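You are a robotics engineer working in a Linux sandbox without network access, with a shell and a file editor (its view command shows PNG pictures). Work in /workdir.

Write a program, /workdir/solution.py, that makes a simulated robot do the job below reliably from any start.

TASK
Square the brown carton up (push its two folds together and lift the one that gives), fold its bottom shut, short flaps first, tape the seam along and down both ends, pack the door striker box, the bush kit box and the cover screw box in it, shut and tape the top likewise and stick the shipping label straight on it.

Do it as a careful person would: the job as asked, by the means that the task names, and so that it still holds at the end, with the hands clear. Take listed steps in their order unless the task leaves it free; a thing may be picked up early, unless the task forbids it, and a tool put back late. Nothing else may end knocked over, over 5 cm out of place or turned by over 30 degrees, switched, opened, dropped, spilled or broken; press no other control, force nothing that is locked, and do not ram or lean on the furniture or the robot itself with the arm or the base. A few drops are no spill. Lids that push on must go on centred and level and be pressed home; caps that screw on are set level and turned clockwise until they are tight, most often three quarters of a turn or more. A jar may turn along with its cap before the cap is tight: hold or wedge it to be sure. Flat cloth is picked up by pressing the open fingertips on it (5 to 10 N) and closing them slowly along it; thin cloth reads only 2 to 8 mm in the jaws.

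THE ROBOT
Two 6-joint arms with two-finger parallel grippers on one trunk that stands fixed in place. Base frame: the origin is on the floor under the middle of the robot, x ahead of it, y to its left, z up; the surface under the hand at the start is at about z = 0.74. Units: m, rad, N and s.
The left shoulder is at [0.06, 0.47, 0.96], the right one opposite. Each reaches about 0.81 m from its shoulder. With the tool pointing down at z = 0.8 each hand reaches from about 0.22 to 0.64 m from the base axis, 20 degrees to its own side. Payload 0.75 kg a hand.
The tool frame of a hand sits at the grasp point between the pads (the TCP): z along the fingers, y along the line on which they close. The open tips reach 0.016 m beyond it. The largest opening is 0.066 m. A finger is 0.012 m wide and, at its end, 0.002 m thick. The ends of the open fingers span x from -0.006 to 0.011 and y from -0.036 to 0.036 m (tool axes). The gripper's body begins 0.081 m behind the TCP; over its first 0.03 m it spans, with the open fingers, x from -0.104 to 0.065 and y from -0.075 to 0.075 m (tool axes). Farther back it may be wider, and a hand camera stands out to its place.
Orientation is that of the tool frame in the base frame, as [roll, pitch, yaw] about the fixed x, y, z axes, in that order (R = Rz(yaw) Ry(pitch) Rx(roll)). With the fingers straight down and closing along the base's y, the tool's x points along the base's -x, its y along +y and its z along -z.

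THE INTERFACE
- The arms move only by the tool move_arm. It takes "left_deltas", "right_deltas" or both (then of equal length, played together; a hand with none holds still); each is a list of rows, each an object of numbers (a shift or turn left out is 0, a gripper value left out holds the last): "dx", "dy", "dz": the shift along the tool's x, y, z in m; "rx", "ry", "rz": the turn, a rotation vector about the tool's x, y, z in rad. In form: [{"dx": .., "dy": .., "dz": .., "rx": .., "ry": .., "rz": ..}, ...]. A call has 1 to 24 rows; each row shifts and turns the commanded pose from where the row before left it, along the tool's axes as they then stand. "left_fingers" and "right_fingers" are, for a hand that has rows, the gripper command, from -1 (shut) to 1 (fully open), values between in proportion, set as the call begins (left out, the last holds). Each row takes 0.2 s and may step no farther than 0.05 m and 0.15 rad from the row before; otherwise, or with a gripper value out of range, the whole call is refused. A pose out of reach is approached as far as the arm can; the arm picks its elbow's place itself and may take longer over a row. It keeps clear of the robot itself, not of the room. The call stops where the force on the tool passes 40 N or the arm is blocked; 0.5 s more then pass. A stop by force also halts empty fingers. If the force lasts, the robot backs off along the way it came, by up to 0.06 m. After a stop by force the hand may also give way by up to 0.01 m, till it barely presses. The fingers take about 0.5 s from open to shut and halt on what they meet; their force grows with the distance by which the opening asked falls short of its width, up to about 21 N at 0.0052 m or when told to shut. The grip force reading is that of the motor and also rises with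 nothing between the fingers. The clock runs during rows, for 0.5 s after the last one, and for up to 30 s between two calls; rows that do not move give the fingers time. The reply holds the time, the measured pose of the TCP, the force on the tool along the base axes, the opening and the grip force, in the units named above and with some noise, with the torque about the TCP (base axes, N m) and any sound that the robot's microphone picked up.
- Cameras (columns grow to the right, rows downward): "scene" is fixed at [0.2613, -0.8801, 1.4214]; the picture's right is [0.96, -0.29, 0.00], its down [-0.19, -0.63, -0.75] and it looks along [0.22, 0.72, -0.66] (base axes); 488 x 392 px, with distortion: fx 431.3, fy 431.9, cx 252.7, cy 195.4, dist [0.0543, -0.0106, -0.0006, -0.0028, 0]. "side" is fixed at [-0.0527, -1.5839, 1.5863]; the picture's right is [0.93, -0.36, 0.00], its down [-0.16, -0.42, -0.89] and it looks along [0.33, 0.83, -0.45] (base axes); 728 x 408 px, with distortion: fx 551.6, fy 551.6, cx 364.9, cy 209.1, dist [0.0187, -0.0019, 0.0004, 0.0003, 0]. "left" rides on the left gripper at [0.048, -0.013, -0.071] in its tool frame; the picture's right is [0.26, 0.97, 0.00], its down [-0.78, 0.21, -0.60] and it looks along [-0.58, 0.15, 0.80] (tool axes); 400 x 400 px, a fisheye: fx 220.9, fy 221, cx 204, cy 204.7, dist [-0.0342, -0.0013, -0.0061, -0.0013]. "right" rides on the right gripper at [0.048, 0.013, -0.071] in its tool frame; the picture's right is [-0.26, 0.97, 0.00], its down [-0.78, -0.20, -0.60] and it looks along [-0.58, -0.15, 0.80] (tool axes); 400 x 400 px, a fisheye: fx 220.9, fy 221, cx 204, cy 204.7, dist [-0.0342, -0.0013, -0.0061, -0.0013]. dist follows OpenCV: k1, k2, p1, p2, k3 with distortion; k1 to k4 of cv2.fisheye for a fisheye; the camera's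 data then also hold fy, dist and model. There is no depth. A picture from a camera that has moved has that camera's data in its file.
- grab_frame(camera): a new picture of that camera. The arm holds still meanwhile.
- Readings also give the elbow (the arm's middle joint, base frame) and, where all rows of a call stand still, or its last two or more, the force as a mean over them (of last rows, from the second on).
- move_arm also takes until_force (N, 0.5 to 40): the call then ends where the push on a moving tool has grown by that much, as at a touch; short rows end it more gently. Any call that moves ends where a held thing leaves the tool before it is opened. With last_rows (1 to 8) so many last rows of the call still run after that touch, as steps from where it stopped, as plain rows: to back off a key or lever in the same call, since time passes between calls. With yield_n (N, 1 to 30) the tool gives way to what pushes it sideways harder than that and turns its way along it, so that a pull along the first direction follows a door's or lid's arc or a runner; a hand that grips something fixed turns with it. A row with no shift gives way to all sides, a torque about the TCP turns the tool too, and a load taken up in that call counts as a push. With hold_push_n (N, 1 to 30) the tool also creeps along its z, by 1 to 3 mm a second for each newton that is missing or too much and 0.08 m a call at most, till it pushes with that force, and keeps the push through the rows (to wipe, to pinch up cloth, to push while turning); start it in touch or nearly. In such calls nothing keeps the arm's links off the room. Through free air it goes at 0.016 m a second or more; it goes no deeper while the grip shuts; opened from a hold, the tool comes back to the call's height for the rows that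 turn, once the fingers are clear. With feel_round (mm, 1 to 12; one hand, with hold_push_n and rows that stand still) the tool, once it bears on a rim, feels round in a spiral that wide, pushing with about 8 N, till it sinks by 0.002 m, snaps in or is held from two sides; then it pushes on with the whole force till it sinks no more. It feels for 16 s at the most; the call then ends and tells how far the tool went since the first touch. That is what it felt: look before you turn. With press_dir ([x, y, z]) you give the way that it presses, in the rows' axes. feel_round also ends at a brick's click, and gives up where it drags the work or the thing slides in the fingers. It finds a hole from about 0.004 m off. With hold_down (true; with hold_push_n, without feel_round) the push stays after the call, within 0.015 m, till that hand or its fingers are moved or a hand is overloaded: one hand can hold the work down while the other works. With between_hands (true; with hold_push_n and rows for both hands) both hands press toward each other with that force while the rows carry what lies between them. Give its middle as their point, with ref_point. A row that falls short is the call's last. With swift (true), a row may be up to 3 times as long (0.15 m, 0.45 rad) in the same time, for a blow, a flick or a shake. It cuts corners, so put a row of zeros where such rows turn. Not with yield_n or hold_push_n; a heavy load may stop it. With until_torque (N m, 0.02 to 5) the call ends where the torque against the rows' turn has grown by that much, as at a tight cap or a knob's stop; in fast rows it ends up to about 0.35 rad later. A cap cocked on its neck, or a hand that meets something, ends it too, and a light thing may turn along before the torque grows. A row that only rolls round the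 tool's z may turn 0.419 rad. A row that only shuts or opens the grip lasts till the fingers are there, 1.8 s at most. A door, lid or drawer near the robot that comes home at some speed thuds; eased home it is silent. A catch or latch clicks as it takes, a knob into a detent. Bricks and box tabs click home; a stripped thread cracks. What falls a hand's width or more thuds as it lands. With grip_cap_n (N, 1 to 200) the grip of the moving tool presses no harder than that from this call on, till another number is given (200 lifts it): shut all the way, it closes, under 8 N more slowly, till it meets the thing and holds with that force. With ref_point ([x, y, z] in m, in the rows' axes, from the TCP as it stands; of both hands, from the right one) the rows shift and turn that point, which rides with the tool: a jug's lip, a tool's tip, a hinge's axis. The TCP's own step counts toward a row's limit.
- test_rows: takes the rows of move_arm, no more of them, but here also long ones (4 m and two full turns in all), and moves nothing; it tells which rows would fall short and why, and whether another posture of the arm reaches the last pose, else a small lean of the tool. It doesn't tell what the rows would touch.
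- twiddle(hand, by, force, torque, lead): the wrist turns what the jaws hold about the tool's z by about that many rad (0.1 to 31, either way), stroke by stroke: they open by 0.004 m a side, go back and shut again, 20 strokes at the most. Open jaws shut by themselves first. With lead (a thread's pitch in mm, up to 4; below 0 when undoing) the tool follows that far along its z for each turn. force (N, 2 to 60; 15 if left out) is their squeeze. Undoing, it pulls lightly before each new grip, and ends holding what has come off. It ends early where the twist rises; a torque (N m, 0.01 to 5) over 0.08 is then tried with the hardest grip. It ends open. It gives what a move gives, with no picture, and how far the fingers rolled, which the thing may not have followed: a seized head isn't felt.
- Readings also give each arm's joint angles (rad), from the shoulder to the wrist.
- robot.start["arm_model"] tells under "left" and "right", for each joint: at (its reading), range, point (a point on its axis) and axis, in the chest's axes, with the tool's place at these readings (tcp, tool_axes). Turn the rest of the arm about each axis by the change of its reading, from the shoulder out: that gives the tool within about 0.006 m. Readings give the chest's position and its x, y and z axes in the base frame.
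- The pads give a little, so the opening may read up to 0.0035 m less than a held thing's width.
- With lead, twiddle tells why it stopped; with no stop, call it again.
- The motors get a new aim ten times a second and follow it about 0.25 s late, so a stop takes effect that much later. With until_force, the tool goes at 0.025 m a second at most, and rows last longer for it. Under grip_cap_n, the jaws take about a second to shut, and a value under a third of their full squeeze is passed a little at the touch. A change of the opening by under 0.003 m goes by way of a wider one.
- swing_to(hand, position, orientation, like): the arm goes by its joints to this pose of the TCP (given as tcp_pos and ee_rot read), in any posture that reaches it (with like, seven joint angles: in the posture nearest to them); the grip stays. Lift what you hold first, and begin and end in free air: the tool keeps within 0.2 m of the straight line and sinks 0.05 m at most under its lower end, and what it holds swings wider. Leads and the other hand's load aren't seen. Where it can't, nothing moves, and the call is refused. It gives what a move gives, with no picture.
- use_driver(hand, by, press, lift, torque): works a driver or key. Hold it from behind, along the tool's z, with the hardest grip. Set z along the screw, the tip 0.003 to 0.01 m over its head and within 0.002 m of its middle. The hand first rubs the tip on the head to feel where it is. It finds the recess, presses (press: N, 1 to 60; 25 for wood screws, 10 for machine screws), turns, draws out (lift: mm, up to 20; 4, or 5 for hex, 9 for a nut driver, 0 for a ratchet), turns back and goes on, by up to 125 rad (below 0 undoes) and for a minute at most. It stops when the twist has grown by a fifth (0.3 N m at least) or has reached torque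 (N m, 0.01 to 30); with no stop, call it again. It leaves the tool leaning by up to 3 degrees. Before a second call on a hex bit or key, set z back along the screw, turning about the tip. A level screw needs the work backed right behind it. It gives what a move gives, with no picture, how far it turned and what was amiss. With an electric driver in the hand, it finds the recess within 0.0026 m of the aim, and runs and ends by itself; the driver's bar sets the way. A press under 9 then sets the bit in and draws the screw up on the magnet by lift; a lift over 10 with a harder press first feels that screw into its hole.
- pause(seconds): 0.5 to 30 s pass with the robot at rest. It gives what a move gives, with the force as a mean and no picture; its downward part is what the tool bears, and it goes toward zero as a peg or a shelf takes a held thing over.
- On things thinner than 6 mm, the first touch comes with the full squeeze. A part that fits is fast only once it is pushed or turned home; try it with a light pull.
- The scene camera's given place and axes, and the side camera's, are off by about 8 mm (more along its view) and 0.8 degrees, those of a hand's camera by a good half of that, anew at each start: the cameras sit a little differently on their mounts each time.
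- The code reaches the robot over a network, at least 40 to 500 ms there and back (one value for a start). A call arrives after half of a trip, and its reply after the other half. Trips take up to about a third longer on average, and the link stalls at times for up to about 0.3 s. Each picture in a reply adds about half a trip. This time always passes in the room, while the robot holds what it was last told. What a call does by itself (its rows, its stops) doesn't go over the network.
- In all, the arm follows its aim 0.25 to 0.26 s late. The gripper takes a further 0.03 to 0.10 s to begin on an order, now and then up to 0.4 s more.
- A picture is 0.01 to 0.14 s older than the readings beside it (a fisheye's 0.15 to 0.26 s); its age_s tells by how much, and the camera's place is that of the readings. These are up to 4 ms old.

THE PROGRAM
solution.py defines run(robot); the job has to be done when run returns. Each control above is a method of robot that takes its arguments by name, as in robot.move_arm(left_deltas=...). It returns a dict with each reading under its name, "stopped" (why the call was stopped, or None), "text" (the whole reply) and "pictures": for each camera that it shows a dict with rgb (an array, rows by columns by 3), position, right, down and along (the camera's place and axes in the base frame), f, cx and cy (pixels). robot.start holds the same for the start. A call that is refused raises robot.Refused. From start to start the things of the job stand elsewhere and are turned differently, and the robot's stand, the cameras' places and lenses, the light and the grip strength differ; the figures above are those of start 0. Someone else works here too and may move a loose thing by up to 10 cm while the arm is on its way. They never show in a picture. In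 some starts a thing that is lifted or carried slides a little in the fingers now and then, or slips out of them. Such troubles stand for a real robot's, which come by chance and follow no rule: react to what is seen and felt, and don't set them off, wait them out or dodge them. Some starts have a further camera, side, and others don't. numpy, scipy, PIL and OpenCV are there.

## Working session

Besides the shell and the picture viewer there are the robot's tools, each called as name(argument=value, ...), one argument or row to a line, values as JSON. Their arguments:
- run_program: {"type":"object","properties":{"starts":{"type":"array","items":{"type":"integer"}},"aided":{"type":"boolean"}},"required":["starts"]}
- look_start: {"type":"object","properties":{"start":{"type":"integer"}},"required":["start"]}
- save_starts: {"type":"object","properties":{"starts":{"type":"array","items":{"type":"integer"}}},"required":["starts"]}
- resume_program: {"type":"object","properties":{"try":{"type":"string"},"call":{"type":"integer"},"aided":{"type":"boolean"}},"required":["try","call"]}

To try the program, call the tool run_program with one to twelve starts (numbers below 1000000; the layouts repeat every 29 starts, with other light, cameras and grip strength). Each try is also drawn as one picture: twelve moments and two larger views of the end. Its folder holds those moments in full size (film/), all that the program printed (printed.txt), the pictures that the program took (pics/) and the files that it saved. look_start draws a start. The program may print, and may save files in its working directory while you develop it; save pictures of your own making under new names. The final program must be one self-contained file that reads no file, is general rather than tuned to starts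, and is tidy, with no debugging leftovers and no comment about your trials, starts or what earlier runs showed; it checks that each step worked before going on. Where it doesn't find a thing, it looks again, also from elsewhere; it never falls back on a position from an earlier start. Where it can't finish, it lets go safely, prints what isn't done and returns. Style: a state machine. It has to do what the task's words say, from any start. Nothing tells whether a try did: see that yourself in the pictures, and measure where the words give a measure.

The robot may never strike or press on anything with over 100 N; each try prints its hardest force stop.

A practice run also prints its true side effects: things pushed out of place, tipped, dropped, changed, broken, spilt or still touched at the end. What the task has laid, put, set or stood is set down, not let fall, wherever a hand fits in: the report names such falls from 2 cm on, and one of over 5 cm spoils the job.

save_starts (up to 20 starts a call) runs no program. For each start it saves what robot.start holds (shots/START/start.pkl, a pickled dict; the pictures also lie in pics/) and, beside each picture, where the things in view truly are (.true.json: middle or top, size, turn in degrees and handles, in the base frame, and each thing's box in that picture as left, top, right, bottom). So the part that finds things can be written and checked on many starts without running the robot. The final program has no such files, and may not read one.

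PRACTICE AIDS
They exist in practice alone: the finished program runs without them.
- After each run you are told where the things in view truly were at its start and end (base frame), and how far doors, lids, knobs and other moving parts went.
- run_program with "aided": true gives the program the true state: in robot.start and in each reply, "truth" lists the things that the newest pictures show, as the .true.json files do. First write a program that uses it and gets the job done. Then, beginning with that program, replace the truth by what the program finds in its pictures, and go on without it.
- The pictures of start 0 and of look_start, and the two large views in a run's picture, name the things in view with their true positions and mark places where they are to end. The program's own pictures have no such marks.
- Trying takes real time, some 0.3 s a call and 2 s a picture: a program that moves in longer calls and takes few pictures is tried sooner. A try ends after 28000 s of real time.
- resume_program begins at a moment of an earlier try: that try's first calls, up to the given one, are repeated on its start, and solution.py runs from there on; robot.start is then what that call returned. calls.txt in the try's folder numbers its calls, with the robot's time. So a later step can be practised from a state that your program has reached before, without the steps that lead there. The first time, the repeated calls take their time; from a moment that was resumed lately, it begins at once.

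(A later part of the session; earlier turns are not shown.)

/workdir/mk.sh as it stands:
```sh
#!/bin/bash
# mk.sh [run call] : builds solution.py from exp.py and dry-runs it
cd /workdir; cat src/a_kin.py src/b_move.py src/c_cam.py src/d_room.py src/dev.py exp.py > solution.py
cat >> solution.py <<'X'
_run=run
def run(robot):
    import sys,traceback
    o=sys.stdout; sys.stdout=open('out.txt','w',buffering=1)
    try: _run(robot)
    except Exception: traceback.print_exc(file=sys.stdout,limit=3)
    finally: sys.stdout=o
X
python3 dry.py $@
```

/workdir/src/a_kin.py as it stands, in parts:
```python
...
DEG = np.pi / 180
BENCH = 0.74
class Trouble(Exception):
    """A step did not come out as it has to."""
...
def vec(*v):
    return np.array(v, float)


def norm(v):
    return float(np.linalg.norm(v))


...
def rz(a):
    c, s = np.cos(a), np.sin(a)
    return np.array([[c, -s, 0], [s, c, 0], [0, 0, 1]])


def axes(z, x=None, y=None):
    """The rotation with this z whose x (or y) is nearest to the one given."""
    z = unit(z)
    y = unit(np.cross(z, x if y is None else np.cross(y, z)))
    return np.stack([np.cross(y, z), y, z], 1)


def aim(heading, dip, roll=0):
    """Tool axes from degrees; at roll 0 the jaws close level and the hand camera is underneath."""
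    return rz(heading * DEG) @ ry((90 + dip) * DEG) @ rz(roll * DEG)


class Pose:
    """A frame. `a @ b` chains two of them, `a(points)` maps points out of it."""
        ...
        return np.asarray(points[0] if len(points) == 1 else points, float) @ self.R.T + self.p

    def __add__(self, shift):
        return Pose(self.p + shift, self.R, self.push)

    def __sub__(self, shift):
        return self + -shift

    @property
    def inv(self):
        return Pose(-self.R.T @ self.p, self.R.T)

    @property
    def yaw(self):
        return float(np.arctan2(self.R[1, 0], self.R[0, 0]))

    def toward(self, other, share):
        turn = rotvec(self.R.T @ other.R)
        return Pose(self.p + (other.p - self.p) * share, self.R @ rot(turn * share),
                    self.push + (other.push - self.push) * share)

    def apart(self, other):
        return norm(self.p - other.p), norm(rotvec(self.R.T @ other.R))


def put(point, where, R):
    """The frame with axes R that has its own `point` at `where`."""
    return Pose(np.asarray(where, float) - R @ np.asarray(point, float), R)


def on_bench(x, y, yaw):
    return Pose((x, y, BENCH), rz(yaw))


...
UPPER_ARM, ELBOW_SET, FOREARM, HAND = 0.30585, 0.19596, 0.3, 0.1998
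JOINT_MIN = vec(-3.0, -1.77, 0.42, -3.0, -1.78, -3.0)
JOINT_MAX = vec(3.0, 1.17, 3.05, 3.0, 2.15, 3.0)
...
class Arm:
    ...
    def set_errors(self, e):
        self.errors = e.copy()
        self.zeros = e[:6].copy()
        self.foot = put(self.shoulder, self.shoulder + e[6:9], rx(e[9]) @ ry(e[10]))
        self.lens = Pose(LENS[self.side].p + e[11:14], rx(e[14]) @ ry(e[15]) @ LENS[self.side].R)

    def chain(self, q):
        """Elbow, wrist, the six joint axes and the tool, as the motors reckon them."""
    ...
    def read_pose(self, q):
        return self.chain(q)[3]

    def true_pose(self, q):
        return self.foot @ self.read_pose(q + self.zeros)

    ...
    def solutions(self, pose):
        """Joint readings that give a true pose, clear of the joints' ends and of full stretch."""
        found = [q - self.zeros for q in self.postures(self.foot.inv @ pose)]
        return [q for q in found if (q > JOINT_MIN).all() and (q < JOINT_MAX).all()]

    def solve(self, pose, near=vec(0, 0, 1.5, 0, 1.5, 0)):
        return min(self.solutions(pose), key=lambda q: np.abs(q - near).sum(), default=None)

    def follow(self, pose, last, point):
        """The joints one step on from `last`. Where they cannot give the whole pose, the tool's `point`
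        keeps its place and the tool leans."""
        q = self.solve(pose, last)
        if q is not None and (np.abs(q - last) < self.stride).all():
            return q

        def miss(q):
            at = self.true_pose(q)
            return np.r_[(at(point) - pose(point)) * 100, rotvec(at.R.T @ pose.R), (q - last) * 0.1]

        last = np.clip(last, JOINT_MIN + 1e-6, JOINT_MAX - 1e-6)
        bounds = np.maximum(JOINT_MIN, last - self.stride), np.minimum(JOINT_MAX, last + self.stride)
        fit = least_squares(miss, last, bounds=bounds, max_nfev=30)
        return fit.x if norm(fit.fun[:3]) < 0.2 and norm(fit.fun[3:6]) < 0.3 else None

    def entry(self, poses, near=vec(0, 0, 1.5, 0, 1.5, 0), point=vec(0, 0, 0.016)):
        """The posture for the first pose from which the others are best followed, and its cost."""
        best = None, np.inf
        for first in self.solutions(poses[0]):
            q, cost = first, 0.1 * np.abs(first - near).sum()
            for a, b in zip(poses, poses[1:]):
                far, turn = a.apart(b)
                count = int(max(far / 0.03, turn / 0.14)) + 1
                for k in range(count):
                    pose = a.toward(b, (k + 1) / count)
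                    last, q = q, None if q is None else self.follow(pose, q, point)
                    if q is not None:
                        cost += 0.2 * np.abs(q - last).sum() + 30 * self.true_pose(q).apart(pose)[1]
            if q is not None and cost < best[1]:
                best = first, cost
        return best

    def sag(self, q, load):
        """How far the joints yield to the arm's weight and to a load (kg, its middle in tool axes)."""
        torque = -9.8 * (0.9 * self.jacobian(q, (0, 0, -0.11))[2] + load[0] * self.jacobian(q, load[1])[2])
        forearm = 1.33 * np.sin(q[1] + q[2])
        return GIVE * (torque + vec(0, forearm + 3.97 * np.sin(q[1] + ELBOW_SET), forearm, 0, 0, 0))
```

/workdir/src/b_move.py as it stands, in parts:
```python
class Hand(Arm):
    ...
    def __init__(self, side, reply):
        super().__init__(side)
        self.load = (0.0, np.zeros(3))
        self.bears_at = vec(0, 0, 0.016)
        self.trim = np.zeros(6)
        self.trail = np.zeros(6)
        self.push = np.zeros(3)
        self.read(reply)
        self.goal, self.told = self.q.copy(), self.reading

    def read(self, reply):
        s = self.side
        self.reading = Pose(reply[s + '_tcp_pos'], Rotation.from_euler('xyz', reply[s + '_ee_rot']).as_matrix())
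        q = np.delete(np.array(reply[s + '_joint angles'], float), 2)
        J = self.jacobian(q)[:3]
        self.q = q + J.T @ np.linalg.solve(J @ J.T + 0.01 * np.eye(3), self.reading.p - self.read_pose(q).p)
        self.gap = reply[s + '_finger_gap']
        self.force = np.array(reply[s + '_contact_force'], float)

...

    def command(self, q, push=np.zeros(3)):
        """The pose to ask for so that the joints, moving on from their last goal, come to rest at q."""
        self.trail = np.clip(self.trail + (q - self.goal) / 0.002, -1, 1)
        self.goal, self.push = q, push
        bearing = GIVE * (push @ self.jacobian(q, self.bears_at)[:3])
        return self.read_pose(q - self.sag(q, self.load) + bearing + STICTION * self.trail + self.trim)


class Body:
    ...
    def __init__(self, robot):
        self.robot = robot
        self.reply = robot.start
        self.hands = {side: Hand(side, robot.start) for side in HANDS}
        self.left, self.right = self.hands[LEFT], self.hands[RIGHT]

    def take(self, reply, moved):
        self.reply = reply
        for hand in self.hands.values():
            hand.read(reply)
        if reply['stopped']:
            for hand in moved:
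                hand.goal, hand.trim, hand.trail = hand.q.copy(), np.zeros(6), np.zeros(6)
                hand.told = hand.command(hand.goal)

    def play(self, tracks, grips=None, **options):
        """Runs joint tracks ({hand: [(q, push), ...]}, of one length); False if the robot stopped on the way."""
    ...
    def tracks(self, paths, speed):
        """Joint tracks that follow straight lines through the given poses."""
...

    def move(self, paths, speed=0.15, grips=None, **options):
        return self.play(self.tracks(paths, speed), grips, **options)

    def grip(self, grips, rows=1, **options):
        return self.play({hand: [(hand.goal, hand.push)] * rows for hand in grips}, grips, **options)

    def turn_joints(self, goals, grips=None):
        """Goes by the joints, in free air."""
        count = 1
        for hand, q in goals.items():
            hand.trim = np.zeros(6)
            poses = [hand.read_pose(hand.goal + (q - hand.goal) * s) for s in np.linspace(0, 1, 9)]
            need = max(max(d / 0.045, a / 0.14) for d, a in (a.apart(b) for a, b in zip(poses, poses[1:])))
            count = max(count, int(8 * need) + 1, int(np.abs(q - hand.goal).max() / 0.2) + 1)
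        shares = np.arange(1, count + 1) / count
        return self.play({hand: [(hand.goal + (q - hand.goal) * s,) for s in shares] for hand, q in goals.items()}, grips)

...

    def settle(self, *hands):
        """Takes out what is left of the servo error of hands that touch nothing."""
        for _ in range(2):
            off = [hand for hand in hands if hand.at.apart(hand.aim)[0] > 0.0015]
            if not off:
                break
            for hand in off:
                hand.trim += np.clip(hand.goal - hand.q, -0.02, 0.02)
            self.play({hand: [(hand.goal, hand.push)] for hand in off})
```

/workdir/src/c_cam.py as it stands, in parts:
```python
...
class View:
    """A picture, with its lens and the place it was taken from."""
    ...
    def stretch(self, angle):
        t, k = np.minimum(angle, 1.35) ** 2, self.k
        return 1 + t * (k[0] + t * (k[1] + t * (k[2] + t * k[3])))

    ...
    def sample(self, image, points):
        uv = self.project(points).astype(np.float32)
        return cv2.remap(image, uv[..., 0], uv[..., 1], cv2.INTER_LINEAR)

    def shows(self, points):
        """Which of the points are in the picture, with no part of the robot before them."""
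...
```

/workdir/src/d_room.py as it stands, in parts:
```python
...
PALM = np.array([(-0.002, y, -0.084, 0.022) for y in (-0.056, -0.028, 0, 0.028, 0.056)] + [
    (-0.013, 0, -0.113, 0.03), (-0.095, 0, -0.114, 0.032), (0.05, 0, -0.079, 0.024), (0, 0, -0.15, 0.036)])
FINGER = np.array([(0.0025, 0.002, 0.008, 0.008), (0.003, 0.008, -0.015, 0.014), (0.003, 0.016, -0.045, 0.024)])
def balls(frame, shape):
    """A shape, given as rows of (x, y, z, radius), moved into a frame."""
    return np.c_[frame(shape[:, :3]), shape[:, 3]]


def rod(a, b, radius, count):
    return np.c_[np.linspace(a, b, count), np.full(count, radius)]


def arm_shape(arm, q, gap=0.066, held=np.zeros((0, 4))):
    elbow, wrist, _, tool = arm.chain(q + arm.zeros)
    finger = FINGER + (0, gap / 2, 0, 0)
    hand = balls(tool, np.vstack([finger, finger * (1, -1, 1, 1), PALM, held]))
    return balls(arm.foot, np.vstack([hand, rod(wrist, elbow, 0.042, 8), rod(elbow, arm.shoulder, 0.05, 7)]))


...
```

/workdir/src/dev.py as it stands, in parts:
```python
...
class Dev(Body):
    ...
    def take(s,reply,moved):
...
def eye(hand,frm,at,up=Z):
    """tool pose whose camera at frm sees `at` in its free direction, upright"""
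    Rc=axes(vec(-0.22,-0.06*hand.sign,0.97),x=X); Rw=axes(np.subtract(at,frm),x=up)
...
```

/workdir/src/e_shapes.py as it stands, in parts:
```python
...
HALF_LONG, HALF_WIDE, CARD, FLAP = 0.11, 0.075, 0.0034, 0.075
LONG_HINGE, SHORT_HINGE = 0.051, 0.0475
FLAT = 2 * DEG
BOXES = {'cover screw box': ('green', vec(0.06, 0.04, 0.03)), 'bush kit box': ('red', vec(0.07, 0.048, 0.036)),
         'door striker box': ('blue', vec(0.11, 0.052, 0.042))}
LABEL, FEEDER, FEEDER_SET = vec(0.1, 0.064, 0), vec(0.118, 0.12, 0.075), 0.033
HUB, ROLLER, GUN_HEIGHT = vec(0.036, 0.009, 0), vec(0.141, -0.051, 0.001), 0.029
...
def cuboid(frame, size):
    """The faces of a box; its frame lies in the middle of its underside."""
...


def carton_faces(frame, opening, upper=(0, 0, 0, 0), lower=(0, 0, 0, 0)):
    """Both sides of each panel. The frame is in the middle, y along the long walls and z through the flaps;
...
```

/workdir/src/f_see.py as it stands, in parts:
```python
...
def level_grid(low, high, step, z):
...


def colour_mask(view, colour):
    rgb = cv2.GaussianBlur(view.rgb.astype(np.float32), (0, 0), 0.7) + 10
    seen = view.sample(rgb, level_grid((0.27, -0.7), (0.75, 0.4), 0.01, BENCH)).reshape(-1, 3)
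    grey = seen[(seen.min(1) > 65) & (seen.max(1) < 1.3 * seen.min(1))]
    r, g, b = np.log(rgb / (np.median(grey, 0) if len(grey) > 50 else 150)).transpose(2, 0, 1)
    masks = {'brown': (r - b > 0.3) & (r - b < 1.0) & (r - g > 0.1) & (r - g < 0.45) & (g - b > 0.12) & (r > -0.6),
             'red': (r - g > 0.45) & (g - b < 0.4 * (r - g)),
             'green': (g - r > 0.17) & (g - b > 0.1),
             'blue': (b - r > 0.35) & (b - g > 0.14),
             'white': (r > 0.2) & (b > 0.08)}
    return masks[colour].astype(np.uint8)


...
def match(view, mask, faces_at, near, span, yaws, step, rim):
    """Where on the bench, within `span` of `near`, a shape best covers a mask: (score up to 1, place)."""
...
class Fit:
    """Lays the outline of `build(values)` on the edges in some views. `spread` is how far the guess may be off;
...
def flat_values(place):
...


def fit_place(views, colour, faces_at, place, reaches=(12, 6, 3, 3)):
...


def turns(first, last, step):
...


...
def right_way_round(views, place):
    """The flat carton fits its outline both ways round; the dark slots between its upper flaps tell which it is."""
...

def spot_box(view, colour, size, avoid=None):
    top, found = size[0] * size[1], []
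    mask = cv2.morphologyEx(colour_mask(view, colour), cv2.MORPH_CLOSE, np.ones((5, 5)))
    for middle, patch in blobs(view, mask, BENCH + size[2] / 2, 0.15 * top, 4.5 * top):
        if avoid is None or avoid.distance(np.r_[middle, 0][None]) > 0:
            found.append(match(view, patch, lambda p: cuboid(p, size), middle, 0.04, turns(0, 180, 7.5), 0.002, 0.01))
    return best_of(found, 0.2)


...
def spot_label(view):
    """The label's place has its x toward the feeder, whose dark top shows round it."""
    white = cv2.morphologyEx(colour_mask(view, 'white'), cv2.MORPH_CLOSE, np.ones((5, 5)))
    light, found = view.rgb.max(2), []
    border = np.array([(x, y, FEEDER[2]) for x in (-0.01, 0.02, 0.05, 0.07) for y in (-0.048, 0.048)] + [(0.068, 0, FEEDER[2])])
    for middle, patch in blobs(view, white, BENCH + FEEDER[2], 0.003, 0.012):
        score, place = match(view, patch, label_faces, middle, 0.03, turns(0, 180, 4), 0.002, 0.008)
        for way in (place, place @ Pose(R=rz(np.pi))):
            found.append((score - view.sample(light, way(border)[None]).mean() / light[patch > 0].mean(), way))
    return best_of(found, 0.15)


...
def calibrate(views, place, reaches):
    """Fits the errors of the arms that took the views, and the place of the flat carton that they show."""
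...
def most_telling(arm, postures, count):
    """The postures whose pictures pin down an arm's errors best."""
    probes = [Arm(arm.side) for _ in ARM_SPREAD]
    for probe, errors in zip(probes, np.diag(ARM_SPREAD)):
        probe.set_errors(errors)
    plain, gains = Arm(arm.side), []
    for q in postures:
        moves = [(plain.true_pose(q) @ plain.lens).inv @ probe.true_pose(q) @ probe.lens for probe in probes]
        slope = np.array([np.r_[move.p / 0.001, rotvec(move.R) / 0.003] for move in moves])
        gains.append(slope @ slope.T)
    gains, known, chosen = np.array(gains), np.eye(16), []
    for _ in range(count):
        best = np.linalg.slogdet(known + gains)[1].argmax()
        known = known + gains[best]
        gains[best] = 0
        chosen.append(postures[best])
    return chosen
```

```bash
cd /workdir; mkdir -p old; cp src/a_kin.py src/b_move.py src/d_room.py src/dev.py mk.sh dry.py old/; python3 - <<'X'
p='/workdir/src/a_kin.py'; s=open(p).read()
a=s.index("    def entry("); b=s.index("    def sag(")
s=s[:a]+'''    def rehearse(self, first, poses, point=TIP):
        """The joints along a path that is begun in the posture `first` and how far the tool leans, or None."""
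        track, lean = [first], 0.0
        for a, b in zip(poses, poses[1:]):
            far, turn = a.apart(b)
            count = int(max(far / 0.025, turn / 0.12)) + 1
            for k in range(count):
                pose = a.toward(b, (k + 1) / count)
                track.append(self.follow(pose, track[-1], point))
                if track[-1] is None:
                    return None
                lean = max(lean, self.true_pose(track[-1]).apart(pose)[1])
        return np.array(track), lean

'''+s[b:]
s=s.replace("""        if q is not None and (np.abs(q - last) < self.stride).all():
            return q
""","""        if q is not None and (np.abs(q - last) < self.stride).all():
            return q
        if self.stretch(pose) > 1.06:
            return None
""").replace("""    def solve(self""",'''    def stretch(self, pose):
        """The share of the arm's length that a pose takes."""
        return norm(pose(-Z * HAND) - self.foot(self.shoulder)) / (UPPER_ARM + FOREARM)

    def solve(self''').replace("JOINT_MIN = ","TIP, OPEN = vec(0, 0, 0.016), 0.066\nJOINT_MIN = ")
open(p,'w').write(s)

p='/workdir/src/b_move.py'; s=open(p).read()
a=s.index("    def turn_joints("); b=s.index("    def settle(")
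s=s[:a]+s[b:]
s=s.replace("""        self.load = (0.0, np.zeros(3))
        self.bears_at = vec(0, 0, 0.016)
""","""        self.carry()
""").replace("""    def read(self, reply):""",'''    def carry(self, held=np.zeros((0, 4)), load=(0.0, (0, 0, 0)), bears_at=TIP):
        """Sets what the hand holds: its shape, its load and the point with which it touches the work."""
        self.held, self.load, self.bears_at = held, load, bears_at

    def read(self, reply):''').replace("""        self.reply = robot.start
""","""        self.reply, self.heard = robot.start, ''
""").replace("""        self.reply = reply
""","""        self.reply = reply
        self.heard += reply['text'].partition('heard:')[2].partition('\\n')[0]
""")
open(p,'w').write(s)

p='/workdir/src/d_room.py'; s=open(p).read()
s=s[:s.index("def arm_shape")]+'''def arm_shape(arm, q, gap=OPEN, held=np.zeros((0, 4))):
    elbow, wrist, _, tool = arm.chain(q + arm.zeros)
    finger = FINGER + (0, gap / 2, 0, 0)
    hand = balls(tool, np.vstack([PALM, finger, finger * (1, -1, 1, 1), held]))
    return balls(arm.foot, np.vstack([rod(arm.shoulder, elbow, 0.05, 7), rod(elbow, wrist, 0.042, 8), hand]))


def between(a, b):
    """The clear distance between two shapes."""
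    return float((np.linalg.norm(a[:, None, :3] - b[:, :3], axis=2) - a[:, None, 3] - b[:, 3]).min())


class Block:
    """An upright box: its frame lies in the middle of its underside."""

    def __init__(self, frame, size):
        self.frame, self.half = frame, np.array(size) / 2
        self.inward = (frame + Z * self.half[2]).inv

    def distance(self, shape):
        out = np.abs(self.inward(shape[:, :3])) - self.half
        return float((np.linalg.norm(np.maximum(out, 0), axis=1) + np.minimum(out.max(1), 0) - shape[:, 3]).min())

    def footprint(self):
        xs, ys = np.meshgrid(*(np.linspace(-h, h, int(h / 0.01) + 2) for h in self.half[:2]))
        return balls(self.frame, np.c_[xs.ravel(), ys.ravel(), np.tile((0.015, 0), (xs.size, 1))])


class Room(dict):
    """What is in the way: lists of blocks, by name."""

    def distance(self, shape, but=()):
        return min((b.distance(shape) for name, blocks in self.items() if name not in but for b in blocks), default=1.0)

    def space(self, block, but=()):
        """How far a block that stands on the bench is from the things round it."""
        return self.distance(block.footprint(), ('bench', *but))


FURNITURE = {'bench': [Block(Pose((0.62, 0, 0)), (0.8, 3, BENCH))],
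             'walls': [Block(Pose((-0.3, 0, 0)), (0.24, 3, 2)), Block(Pose((1.1, 0, 0)), (0.24, 3, 2))],
             'stand': [Block(Pose((-0.02, 0, 0.76)), (0.43, 1.24, 0.072))]
             + [Block(Pose((0.04, y, 0.83)), (0.2, 0.16, 0.15)) for y in (-0.47, 0.47)]}
UPPER, FORE, PAST_ELBOW, PAST_WRIST, TO_PALM = slice(0, 7), slice(7, 13), slice(7, None), slice(15, None), slice(7, 24)


class Mover(Body):
    """A body that finds its way past the things in the room and past itself."""

    def __init__(self, robot):
        super().__init__(robot)
        self.room, self.margin = Room(FURNITURE), 0.04
        self.dice = np.random.default_rng(0)
        self.rest = {hand: vec(-0.5, -0.65, 2.0, 0, 1.5, 0) for hand in self.hands.values()}

    def other(self, hand):
        return self.left if hand is self.right else self.right

    def shape(self, hand, q=None, gap=None):
        return arm_shape(hand, hand.goal if q is None else q, hand.gap if gap is None else gap, hand.held)

    def clearance(self, hand, q, others=None, touching=(), gap=None):
        """How far an arm is from the room, itself and the shape `others`; its fingers may touch some things."""
        shape = self.shape(hand, q, gap)
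        gaps = [self.room.distance(shape[PAST_ELBOW], touching), between(shape[PAST_WRIST], shape[UPPER]) + 0.02,
                between(shape[PAST_WRIST], shape[FORE]) + 0.045]
        gaps += [block.distance(shape[TO_PALM]) + 0.015 for name in touching for block in self.room.get(name, [])]
        return min(gaps + ([] if others is None else [between(shape, others)]))

    def entry(self, hand, poses, touching=(), gap=None, least=0.003):
        """The best posture in which to begin a path, and its cost: infinite if the path cannot be followed."""
        best = None, np.inf
        for first in hand.solutions(poses[0]) if max(map(hand.stretch, poses)) < 1.02 else []:
            track, lean = hand.rehearse(first, poses, hand.bears_at) or (None, 0)
            if track is not None:
                room = min(self.clearance(hand, q, None, touching, gap) for q in [*track[::2], track[-1]])
                cost = 0.1 * np.abs(first - hand.goal).sum() + 0.2 * np.abs(np.diff(track, axis=0)).sum() + 30 * lean \\
                    + 200 * max(0, 0.015 - room) + 3 * max(0, 0.3 - np.abs(track[:, 4]).min())
                if room > least and cost < best[1]:
                    best = first, cost
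        return best

    def route(self, hand, goal, others):
        """Postures that lead to the goal through free air, or None."""
        ends = [(q, self.clearance(hand, q, others) - 0.002) for q in (hand.goal, goal)]

        def free(q):
            need = min(self.margin, *(room + 0.02 * np.abs(q - end)[:5].max() for end, room in ends))
            return self.clearance(hand, q, others) > need

        for attempt in range(400 if ends[1][1] > -0.02 else 0):
            wild = min(attempt / 60, 1)
            shares = np.sort(self.dice.uniform(-0.3, 1.3, min(attempt, 1 + attempt % 2))).clip(0, 1)
            vias = [hand.goal + (goal - hand.goal) * s - np.eye(6)[1] * self.dice.uniform(0.1, 0.3 + wild)
                    + self.dice.normal(size=6) * vec(0.5, 0, 0.4, 0.5, 0.5, 0.5) * wild for s in shares]
            way = [hand.goal, *(np.clip(q, JOINT_MIN + 0.1, JOINT_MAX - 0.1) for q in vias), goal]
            if all(map(free, way[1:-1])) and all(map(free, self.dice.permutation(self.steps(hand, way, 0.5)))):
                return way
        return None

    def steps(self, hand, way, pace=1.0):
        """A way by the joints, cut into steps of a row each."""
        found = []
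        for a, b in zip(way, way[1:]):
            poses = [hand.read_pose(q) for q in np.linspace(a, b, 7)]
            need = max(max(d / 0.045, turn / 0.14) for d, turn in (p.apart(o) for p, o in zip(poses, poses[1:])))
            found += list(np.linspace(a, b, int(max(6 * need, np.abs(b - a).max() / 0.2) / pace) + 2)[1:])
        return found

    def swing(self, hand, q, splits=2):
        hand.trim = np.zeros(6)
        before = hand.goal, hand.trail
        pose = hand.command(q)
        try:
            reply = self.robot.swing_to(hand=hand.side, position=pose.p.tolist(), like=np.insert(q, 2, 0).tolist(),
                                        orientation=Rotation.from_matrix(pose.R).as_euler('xyz').tolist())
        except self.robot.Refused:
            hand.goal, hand.trail = before
            if splits:
                return self.swing(hand, (hand.goal + q) / 2, splits - 1) and self.swing(hand, q, splits - 1)
            return self.play({hand: [(step,) for step in self.steps(hand, [hand.goal, q], 0.5)]})
        hand.told = pose
        self.take(reply, [hand])
        return not reply['stopped']

    def run_way(self, hand, way):
        bends = np.array(way)[:, 4]
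        if (bends > 0.3).all() or (bends < -0.3).all():
            hand.trim = np.zeros(6)
            went = self.play({hand: [(step,) for step in self.steps(hand, way, 0.6 if len(hand.held) else 1)]})
        else:
            went = all(self.swing(hand, q) for q in way[1:])
        if not went or np.abs(hand.q - way[-1]).max() > 0.25:
            hand.goal = hand.q.copy()
            raise Trouble(f'the {hand.side} arm was stopped on its way')

    def travel(self, goals):
        """Brings hands to postures through free air; a hand that is in the way goes to rest."""
        goals, rested = dict(goals), False
        while goals:
            for hand in list(goals):
                way = self.route(hand, goals[hand], self.shape(self.other(hand)))
                if way:
                    if np.abs(goals.pop(hand) - hand.goal).max() > 1e-3:
                        self.run_way(hand, way)
                    break
            else:
                other = self.other(hand)
                way = None if rested or other.busy else self.route(other, self.rest[other], self.shape(hand))
                if not way:
                    raise Trouble(f'the {hand.side} arm finds no free way')
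                self.run_way(other, way)
                rested = True

    def enter(self, paths, touching=(), gaps=None):
        """Brings hands to where their paths begin, in postures from which they can follow them."""
        if gaps:
            self.grip(gaps)
        goals = {hand: self.entry(hand, poses, touching, least=-0.02)[0] for hand, poses in paths.items()}
        if any(q is None for q in goals.values()):
            raise Trouble('the work is out of reach')
        self.travel(goals)
'''
open(p,'w').write(s)
p='/workdir/src/b_move.py'; s=open(p).read()
s=s.replace('''    def command(self''','''    @property
    def busy(self):
        return len(self.held) > 0 or self.push.any()

    def command(self''')
open(p,'w').write(s)
X
cat exp_stroke.py exp_stroke2.py exp_putback.py | cut -c1-250
```

```text
def run(robot):
    b=Dev(robot,13); L,R=b.left,b.right
    T=Pose((0.372,-0.090,0.9185),rz(29*DEG)); b.mem['T']=T
    Gn=Pose((0.484,-0.516,0.769),rz(10*DEG)); H=GC
    b.turn_joints({R:R.solve(Gn@GC+Z*0.12)},{R:0.05}); b.move({R:Gn@GC},0.08); b.settle(R); b.grip({R:0}); b.pic('right')
    ly=put(GC.p,R.shoulder*(1,1,0)+rz(-15*DEG)@vec(0.53,0,0.76),rz(77*DEG))
    R.load=(0.2,np.zeros(3)); R.bears_at=GC.inv(HUB)
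    b.move({R:ly@GC},0.08); R.stride[3]=0.01; b.move({R:[tipped(ly,a)@GC for a in range(10,91,10)]},0.08); R.stride[3]=0.3; b.pic('right'); print((R.at@GC.inv).p)
    R.load=(0.65,GC.inv(0.01,0,0)); R.bears_at=GC.inv(ROLLER)
    b.move({R:R.aim+Z*0.03},0.06); b.pic('right'); print((R.at@GC.inv).p)
    def P(y,z,psi,f=(0,0,0)): return (T@put(ROLLER,(0,y,z),gunR(0,-Z,psi))@H).pushing(T.R@vec(*f))
    def rep(a): print('     ',a,(T.inv((R.at@H.inv)(ROLLER))*1e3).round(1))
    def rip(): return 'rip' in b.reply['text'].split('heard')[-1] and 'heard' in b.reply['text']
    psi=45
    b.move({R:[P(-0.19,-0.035,psi),P(-0.15,-0.035,psi),P(-0.125,-0.035,psi)]},0.06)
    b.pic('right'); print((R.at@GC.inv).p)
    if R.gap<0.01 and not b.dry: return
    for f in (2,4,6,8,10):
        b.move({R:P(-0.125,-0.035,psi,(0,f,0))},0.04); rep((psi,f))
        if rip(): break
    b.move({R:P(-0.125,0.0,psi,(0,f,3))},0.03); rep('edge')
    b.move({R:[P(-0.126,0.018,30,(0,0,3)),P(-0.108,0.018,10,(0,0,2)),P(-0.105,0.0115,-10,(0,0,-10))]},0.04); rep('top')
    b.move({R:P(0.0,0.0115,-10,(0,3,-10))},0.04); rep('mid'); b.pic('scene')
    hold=T@put(tip,(0.055,0.03,0.001),aim(-150,45,0))
    b.move({L:L.aim.pushing((0,0,0))+Z*0.02},0.05); b.move({L:hold+Z*0.02},0.1,grips={L:0.003}); b.move({L:hold.pushing(-14*Z)},0.05)
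    b.move({R:P(0.108,0.0115,-20,(0,3,-10))},0.04); rep('end'); b.pic('scene')
    b.move({R:[P(0.116,0.0115,-40,(0,2,-4)),P(0.123,0.006,-55,(0,0,-4)),P(0.125,-0.005,-62,(0,-4,-3))]},0.03); rep(0); b.pic('scene')
    for z,psi in ((-0.02,-62),(-0.04,-62),(-0.065,-62),(-0.065,-50),(-0.065,-40),(-0.065,-30)):
        b.move({R:P(0.125,z,psi,(0,-6,-3))},0.03); rep((z,psi))
    b.move({R:[P(0.17,-0.05,-35),P(0.17,0.05,-5),P(0.05,0.06,0)]},0.08); b.pic('scene','side','right')
def run(robot):
    b=Dev(robot,13); L,R=b.left,b.right
    T=Pose((0.373,-0.088,0.9185),rz(29.5*DEG)); b.mem['T']=T; H=GC-X*0.0035
    def P(y,z,psi,f=(0,0,0)): return (T@put(ROLLER,(-0.002,y,z),gunR(0,-Z,psi))@H).pushing(T.R@vec(*f))
    def rep(a): print('     ',a,(T.inv((R.at@H.inv)(ROLLER))*1e3).round(1))
    b.move({R:[P(-0.126,0.025,35),P(-0.105,0.025,12)]},0.07); b.move({R:P(-0.105,0.012,12,(0,0,-10))},0.04); rep('top')
    b.move({R:P(0.0,0.012,12,(0,2,-10))},0.04); rep('mid'); b.pic('scene')
    hold=T@put(tip,(0.055,0.03,0.001),aim(-150,45,0))
    b.move({L:L.aim.pushing((0,0,0))+Z*0.02},0.05); b.move({L:hold+Z*0.02},0.1,grips={L:0.003}); b.move({L:hold.pushing(-14*Z)},0.05)
    b.move({R:P(0.10,0.012,0,(0,1,-10))},0.04); rep('end')
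    b.move({R:[P(0.10,0.014,-5),P(0.108,0.016,-64)]},0.06); rep(0)
    b.move({R:[P(0.128,0.012,-64),P(0.128,-0.004,-64)]},0.03); rep(0); b.pic('scene')
    for z,psi,f in ((-0.004,-64,6),(-0.004,-64,11),(-0.03,-64,11),(-0.055,-64,11),(-0.055,-50,8),(-0.055,-40,5),(-0.055,-30,3)):
        b.move({R:P(0.124,z,psi,(0,-f,0))},0.03); rep((z,psi,f))
    b.move({R:[P(0.17,-0.05,-35),P(0.17,0.05,-5),P(-0.1,0.06,20)]},0.08)
    b.move({L:L.aim.pushing((0,0,0))+Z*0.04},0.05); b.turn_joints({L:eyeq(L,T(0.0,0.25,0.06),T(0,0.11,-0.02))}); b.pic('left')
def run(robot):
    b=Dev(robot,13); L,R=b.left,b.right
    T=b.mem['T']; H=GC-X*0.0035
    def P(y,z,psi,f=(0,0,0)): return (T@put(ROLLER,(-0.002,y,z),gunR(0,-Z,psi))@H).pushing(T.R@vec(*f))
    def rep(a): print('     ',a,(T.inv((R.at@H.inv)(ROLLER))*1e3).round(1))
    for y,psi,f in ((0.124,-45,3),(0.13,-33,3),(0.13,-33,7),(0.13,-33,10),(0.13,-33,13),(0.13,-33,16)):
        b.move({R:P(y,-0.055,psi,(0,-f,0))},0.05); rep((psi,f))
        if 'snap' in b.reply['text']: break
    b.move({R:[P(0.15,-0.05,-35),P(0.15,0.04,-15),P(-0.2,0.04,45)]},0.1)
    b.move({L:L.aim.pushing((0,0,0))+Z*0.04},0.05)
    ly=put(GC.p,R.shoulder*(1,1,0)+rz(-15*DEG)@vec(0.53,0,0.76),rz(77*DEG)); Gn=Pose((0.484,-0.516,0.769),rz(10*DEG))
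    b.move({R:[tipped(ly,90)@H+Z*0.03,tipped(ly,90)@H]},0.08); R.load=(0.2,np.zeros(3)); R.bears_at=H.inv(HUB)
    R.stride[3]=0.01; b.move({R:[tipped(ly,a)@H for a in range(80,-1,-10)]},0.08); R.stride[3]=0.3
    b.move({R:Gn@H},0.08); R.load=(0,np.zeros(3)); R.bears_at=tip; b.grip({R:0.05}); b.move({R:R.aim+Z*0.12}); b.pic('scene')
    b.verbose=False
    for frm in ((0.48,0.13,0.93),(0.53,0.27,0.86),(0.44,0.2,0.86)):
        b.turn_joints({L:eyeq(L,frm,(0.58,0.13,0.81))}); b.pic('left')
```

```bash
cd /workdir; python3 - <<'X'
p='/workdir/src/f_see.py'; s=open(p).read()
s=s.replace("""        score, place = match(view, patch, label_faces, middle, 0.03, turns(0, 180, 4), 0.002, 0.008)
        for way in (place, place @ Pose(R=rz(np.pi))):
            found.append((score - view.sample(light, way(border)[None]).mean() / light[patch > 0].mean(), way))
""","""        score, place = match(view, patch, label_faces, middle, 0.03, turns(-88, 90, 4), 0.002, 0.008)
        found.append((score - view.sample(light, place(border)[None]).mean() / light[patch > 0].mean(), place))
""").replace("(r > 0.2) & (b > 0.08)","(r > 0.18) & (b > 0)")
open(p,'w').write(s)
X
cat > src/g_look.py <<'X'


class Lookout(Mover):
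    """A body that looks for the things of the job and keeps track of where they are."""

    def __init__(self, robot):
        super().__init__(robot)
        self.fixed = [camera for camera in ('scene', 'side') if camera in robot.start['pictures']]
        self.mounts, self.places = {}, {}
        self.middle, self.opening, self.flaps = None, FLAT, np.zeros(4)

    def note(self, name, place):
        """Records where a thing stands; with None, that it is in the hands."""
        self.places[name] = place
        self.room[name] = [] if place is None else bulk(name, place, self.height)

    @property
    def height(self):
        return 0 if self.middle is None else self.middle + LONG_HINGE + CARD / 2 + FLAP * max(np.cos(self.flaps).max(), 0)

    def picture(self, camera):
        if camera in HANDS:
            self.wait(0.5)
        robot_shape = np.vstack([self.shape(hand, hand.q) for hand in self.hands.values()])
        view = View(self.robot.grab_frame(camera=camera)['pictures'][camera], self.hands.get(camera), robot_shape)
        view.pose = self.mounts.get(camera, view.pose)
        return view

    def viewpoints(self, hand, target, distance, slope, but=()):
        """Postures from which a hand's camera sees a point, the handiest first."""
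        home, options = np.arctan2(*(target - hand.shoulder)[1::-1]) / DEG, []
        free_sight = axes(vec(-0.22, -0.06 * hand.sign, 0.97), x=X).T
        for side, rise, roll, far in product((0, -30, 30, -60, 60), (0, -15, 15, -30, 30), (0, -45, 45, -100, 100), (1, 1.3)):
            sight = aim(home + side, slope + rise, roll)
            lens = target - sight[:, 2] * distance * far
            for q in hand.solutions(put(hand.lens.p, lens, sight @ free_sight)) if slope + rise >= 25 else []:
                options.append((abs(side) / 50 + abs(rise) / 12 + 3 * far + 0.5 * np.abs(q - hand.goal).sum(), q, lens))
        for _, q, lens in sorted(options, key=lambda option: option[0]):
            others = self.shape(self.other(hand)) if self.other(hand).busy else None
            if abs(q[4]) > 0.35 and self.clearance(hand, q, others) > self.margin + 0.01 \
                    and self.room.distance(rod(lens, target, 0, 12)[:-2], ('bench', *but)) > 0.005:
                yield q

    def look(self, hand, target, distance, slope, but=()):
        q = next(self.viewpoints(hand, target, distance, slope, but), None)
        if q is not None:
            self.travel({hand: q})
        return self.picture(hand.side)

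    def nearest_hand(self, point):
        return min(self.hands.values(), key=lambda hand: norm(point - hand.shoulder) + hand.busy)

    def stand_back(self):
        self.travel({hand: q for hand, q in self.rest.items() if not hand.busy})

    def sweep(self):
        """Pictures of the bench from one place after the other."""
        self.stand_back()
        yield from map(self.picture, self.fixed)
        for y, x in product((0.0, 0.25, -0.25, -0.55), (0.35, 0.58)):
            target = vec(x, y, BENCH)
            yield self.look(self.nearest_hand(target), target, 0.33, 55, but=self.room)

    def search(self, name, spot, first=()):
        """Finds a thing, looking again and from elsewhere if need be."""
        for view in chain(first, self.sweep()):
            place = spot(view)
            if place is not None:
                self.note(name, place)
                return place
        raise Trouble(f'the {name} is nowhere to be seen')

    def choose_rest(self, view):
        """Rest postures that hide least of the bench from a fixed camera."""
        bench = level_grid((0.27, -0.65), (0.7, 0.4), 0.04, BENCH).reshape(-1, 3)

        def seen(hand, q):
            view.cover = balls(view.pose.inv, self.shape(hand, q))
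            return view.shows(bench).mean() + 0.02 * q[0]

        for hand, rest in self.rest.items():
            self.rest[hand] = max((np.r_[a, rest[1:]] for a in (0.4, 0, -0.4, -0.8, -1.2)), key=lambda q: seen(hand, q))

    def spotter(self, name):
        if name in BOXES:
            return lambda view: spot_box(view, *BOXES[name], self.room.get(GUN, []))
        return {FLAT_CARTON: spot_flat, GUN: spot_gun, 'label': spot_label, 'leaflet': spot_leaflet}[name]

    def measure(self, name, views):
        """Fits a thing in close views, at its known place or else where it is spotted; True if it is there."""
        colour, faces_at = looks(name)
        for guess in chain([self.places[name]], map(self.spotter(name), views)):
            if guess is not None:
                fit, place = fit_place(views, colour, faces_at, guess, (24, 12, 6, 3, 3))
                if fit.share > 0.65 and fit.doubt[:2].max() < 0.004:
                    self.note(name, right_way_round(views, place) if name == FLAT_CARTON else place)
                    return True
        return False

    def sight(self, name):
        """Goes and measures where a thing lies."""
        for _ in range(3):
            if self.places.get(name) is not None:
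                flat = name == FLAT_CARTON
                target = self.places[name](HALF_WIDE * flat, 0, FEEDER[2] if name == 'label' else 0.02)
                hands = self.hands.values() if flat else [self.nearest_hand(target)]
                distance = {FLAT_CARTON: 0.33, GUN: 0.27}.get(name, 0.2)
                if self.measure(name, [self.look(hand, target, distance, 60, but=[name]) for hand in hands]):
                    return self.places[name]
            self.search(name, self.spotter(name))
        raise Trouble(f'the {name} cannot be measured')

    def learn_arms(self):
        """Finds the errors of both arms from pictures of the flat carton."""
        place, views = self.places[FLAT_CARTON], []
        for hand in self.hands.values():
            target = place(HALF_WIDE, 0, 0) - Y * hand.sign * 0.04
            postures = most_telling(hand, list(self.viewpoints(hand, target, 0.28, 65, but=[FLAT_CARTON])), 7)
            while postures:
                postures.sort(key=lambda q: -np.abs(q - hand.goal).sum())
                self.travel({hand: postures.pop()})
                views.append(self.picture(hand.side))
            self.travel({hand: self.rest[hand]})
        fit, place = calibrate(views, place, (45, 25, 12, 6, 3))
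        fit, place = calibrate(views, right_way_round(views, place), (45, 25, 12, 6, 3, 3))
        if np.sort(fit.shares)[1] < 0.7:
            for hand in self.hands.values():
                hand.set_errors(np.zeros(16))
            raise Trouble('the pictures of the flat carton do not agree')
        self.note(FLAT_CARTON, place)

    def measure_carton(self, views, loose):
        """Fits the standing carton: its place, how square it is and, within `loose`, its upper flaps."""
        def faces(place, opening=self.opening, flaps=self.flaps):
            lower = np.full(4, 0 if self.middle > UPRIGHT else np.pi / 2)
            return carton_faces(place + Z * self.middle, opening, flaps, lower)

        known = self.places[CARTON]
        spotted = (match(v, colour_mask(v, 'brown'), faces, known.p, 0.16, known.yaw + turns(-60, 61, 6), 0.005, 0.02)[1]
                   for v in views[::-1])
        for guess in chain([known], spotted):
            fit = Fit(views, 'brown', lambda v: faces(on_bench(*v[:3]), v[3], v[4:]),
                      np.r_[flat_values(guess), self.opening, self.flaps], [0.03, 0.03, 0.2, 0.15] + [loose] * 4,
                      (24, 12, 6, 3, 3))
            if fit.share > 0.6:
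                self.opening, self.flaps = fit.values[3], fit.values[4:]
                self.note(CARTON, on_bench(*fit.values[:3]))
                return True
        return False

    def sight_carton(self, flaps, loose=0.05):
        """Goes and measures the standing carton, whose upper flaps should be at about these angles."""
        for _ in range(2):
            self.flaps = np.array(flaps) * DEG
            self.note(CARTON, self.places[CARTON])
            target = self.places[CARTON](0, 0, self.height / 2)
            views = [self.look(hand, target, 0.33, 45, but=[CARTON]) for hand in self.hands.values() if not hand.busy]
            if self.measure_carton(views + [self.picture('scene')], loose):
                return self.places[CARTON]
        raise Trouble('the carton does not stand as it should')
X
cat >> src/e_shapes.py <<'X'


def looks(name):
    """The colour of a thing that lies on the bench, and its faces as a function of its place."""
    if name in BOXES:
        return BOXES[name][0], lambda place: cuboid(place, BOXES[name][1])
    return {FLAT_CARTON: ('brown', flat_faces), GUN: ('red', lying_gun_faces), 'label': ('white', label_faces)}[name]


def bulk(name, place, height=0.18):
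    """The room that a thing takes up."""
    parts = {FLAT_CARTON: [(HALF_WIDE, 0, (0.37, 0.252, 0.012))], CARTON: [(0, 0, (0.157, 0.227, height))],
             GUN: [(-0.09, -0.018, (0.125, 0.024, 0.046)), (0.028, 0.009, (0.12, 0.1, 0.058)), (0.11, -0.035, (0.09, 0.06, 0.058))],
             'label': [(FEEDER_SET, 0, FEEDER), (-0.035, 0, (0.03, LABEL[1], FEEDER[2]))],
             'leaflet': [(0.095 + 0.018 * k, 0, (0.19 - 0.036 * k, 0.42, 0.067 * (k + 1))) for k in range(4)],
             **{box: [(0, 0, size)] for box, (_, size) in BOXES.items()}}
    return [Block(place @ Pose((x, y, 0)), size) for x, y, size in parts[name]]
X
python3 - <<'X'
p='/workdir/src/e_shapes.py'; s=open(p).read()
s=s.replace("FLAT = 2 * DEG\n","""FLAT = 2 * DEG
UPRIGHT, BOTTOM_UP = LONG_HINGE + CARD / 2, LONG_HINGE + FLAP       # how high the carton's middle stands
FLAT_CARTON, CARTON, GUN = 'flat carton', 'carton', 'tape gun'
""")
open(p,'w').write(s)
p='/workdir/src/f_see.py'; s=open(p).read()
s=s.replace("size, avoid=None)","size, avoid)").replace("if avoid is None or avoid.distance(np.r_[middle, 0][None]) > 0:","if all(block.distance(np.r_[middle, 0.025][None]) > 0 for block in avoid):")
open(p,'w').write(s)
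p='/workdir/src/a_kin.py'; s=open(p).read()
s='''"""Squares, tapes, packs, shuts and labels a carton with two arms. `Job`, at the end, is the state machine."""
from itertools import chain, product

'''+s
open(p,'w').write(s)
p='/workdir/src/b_move.py'; s=open(p).read()
s=s.replace('''    def settle(''','''    def wait(self, seconds):
        self.take(self.robot.pause(seconds=seconds), [])

    def settle(''')
s=s.replace('''    def move(self, paths, speed=0.15, grips=None, **options):
        return self.play(self.tracks(paths, speed), grips, **options)
''','''    def move(self, paths, speed=0.12, grips=None, **options):
        return self.play(self.tracks(paths, speed), grips, **options)

    def go(self, paths, speed=0.12, grips=None):
        """A move that must not be stopped."""
        if not self.move(paths, speed, grips):
            raise Trouble(f"a move was stopped: {self.reply['stopped']}")
''')
open(p,'w').write(s)
X
```

```text
(no output)
```

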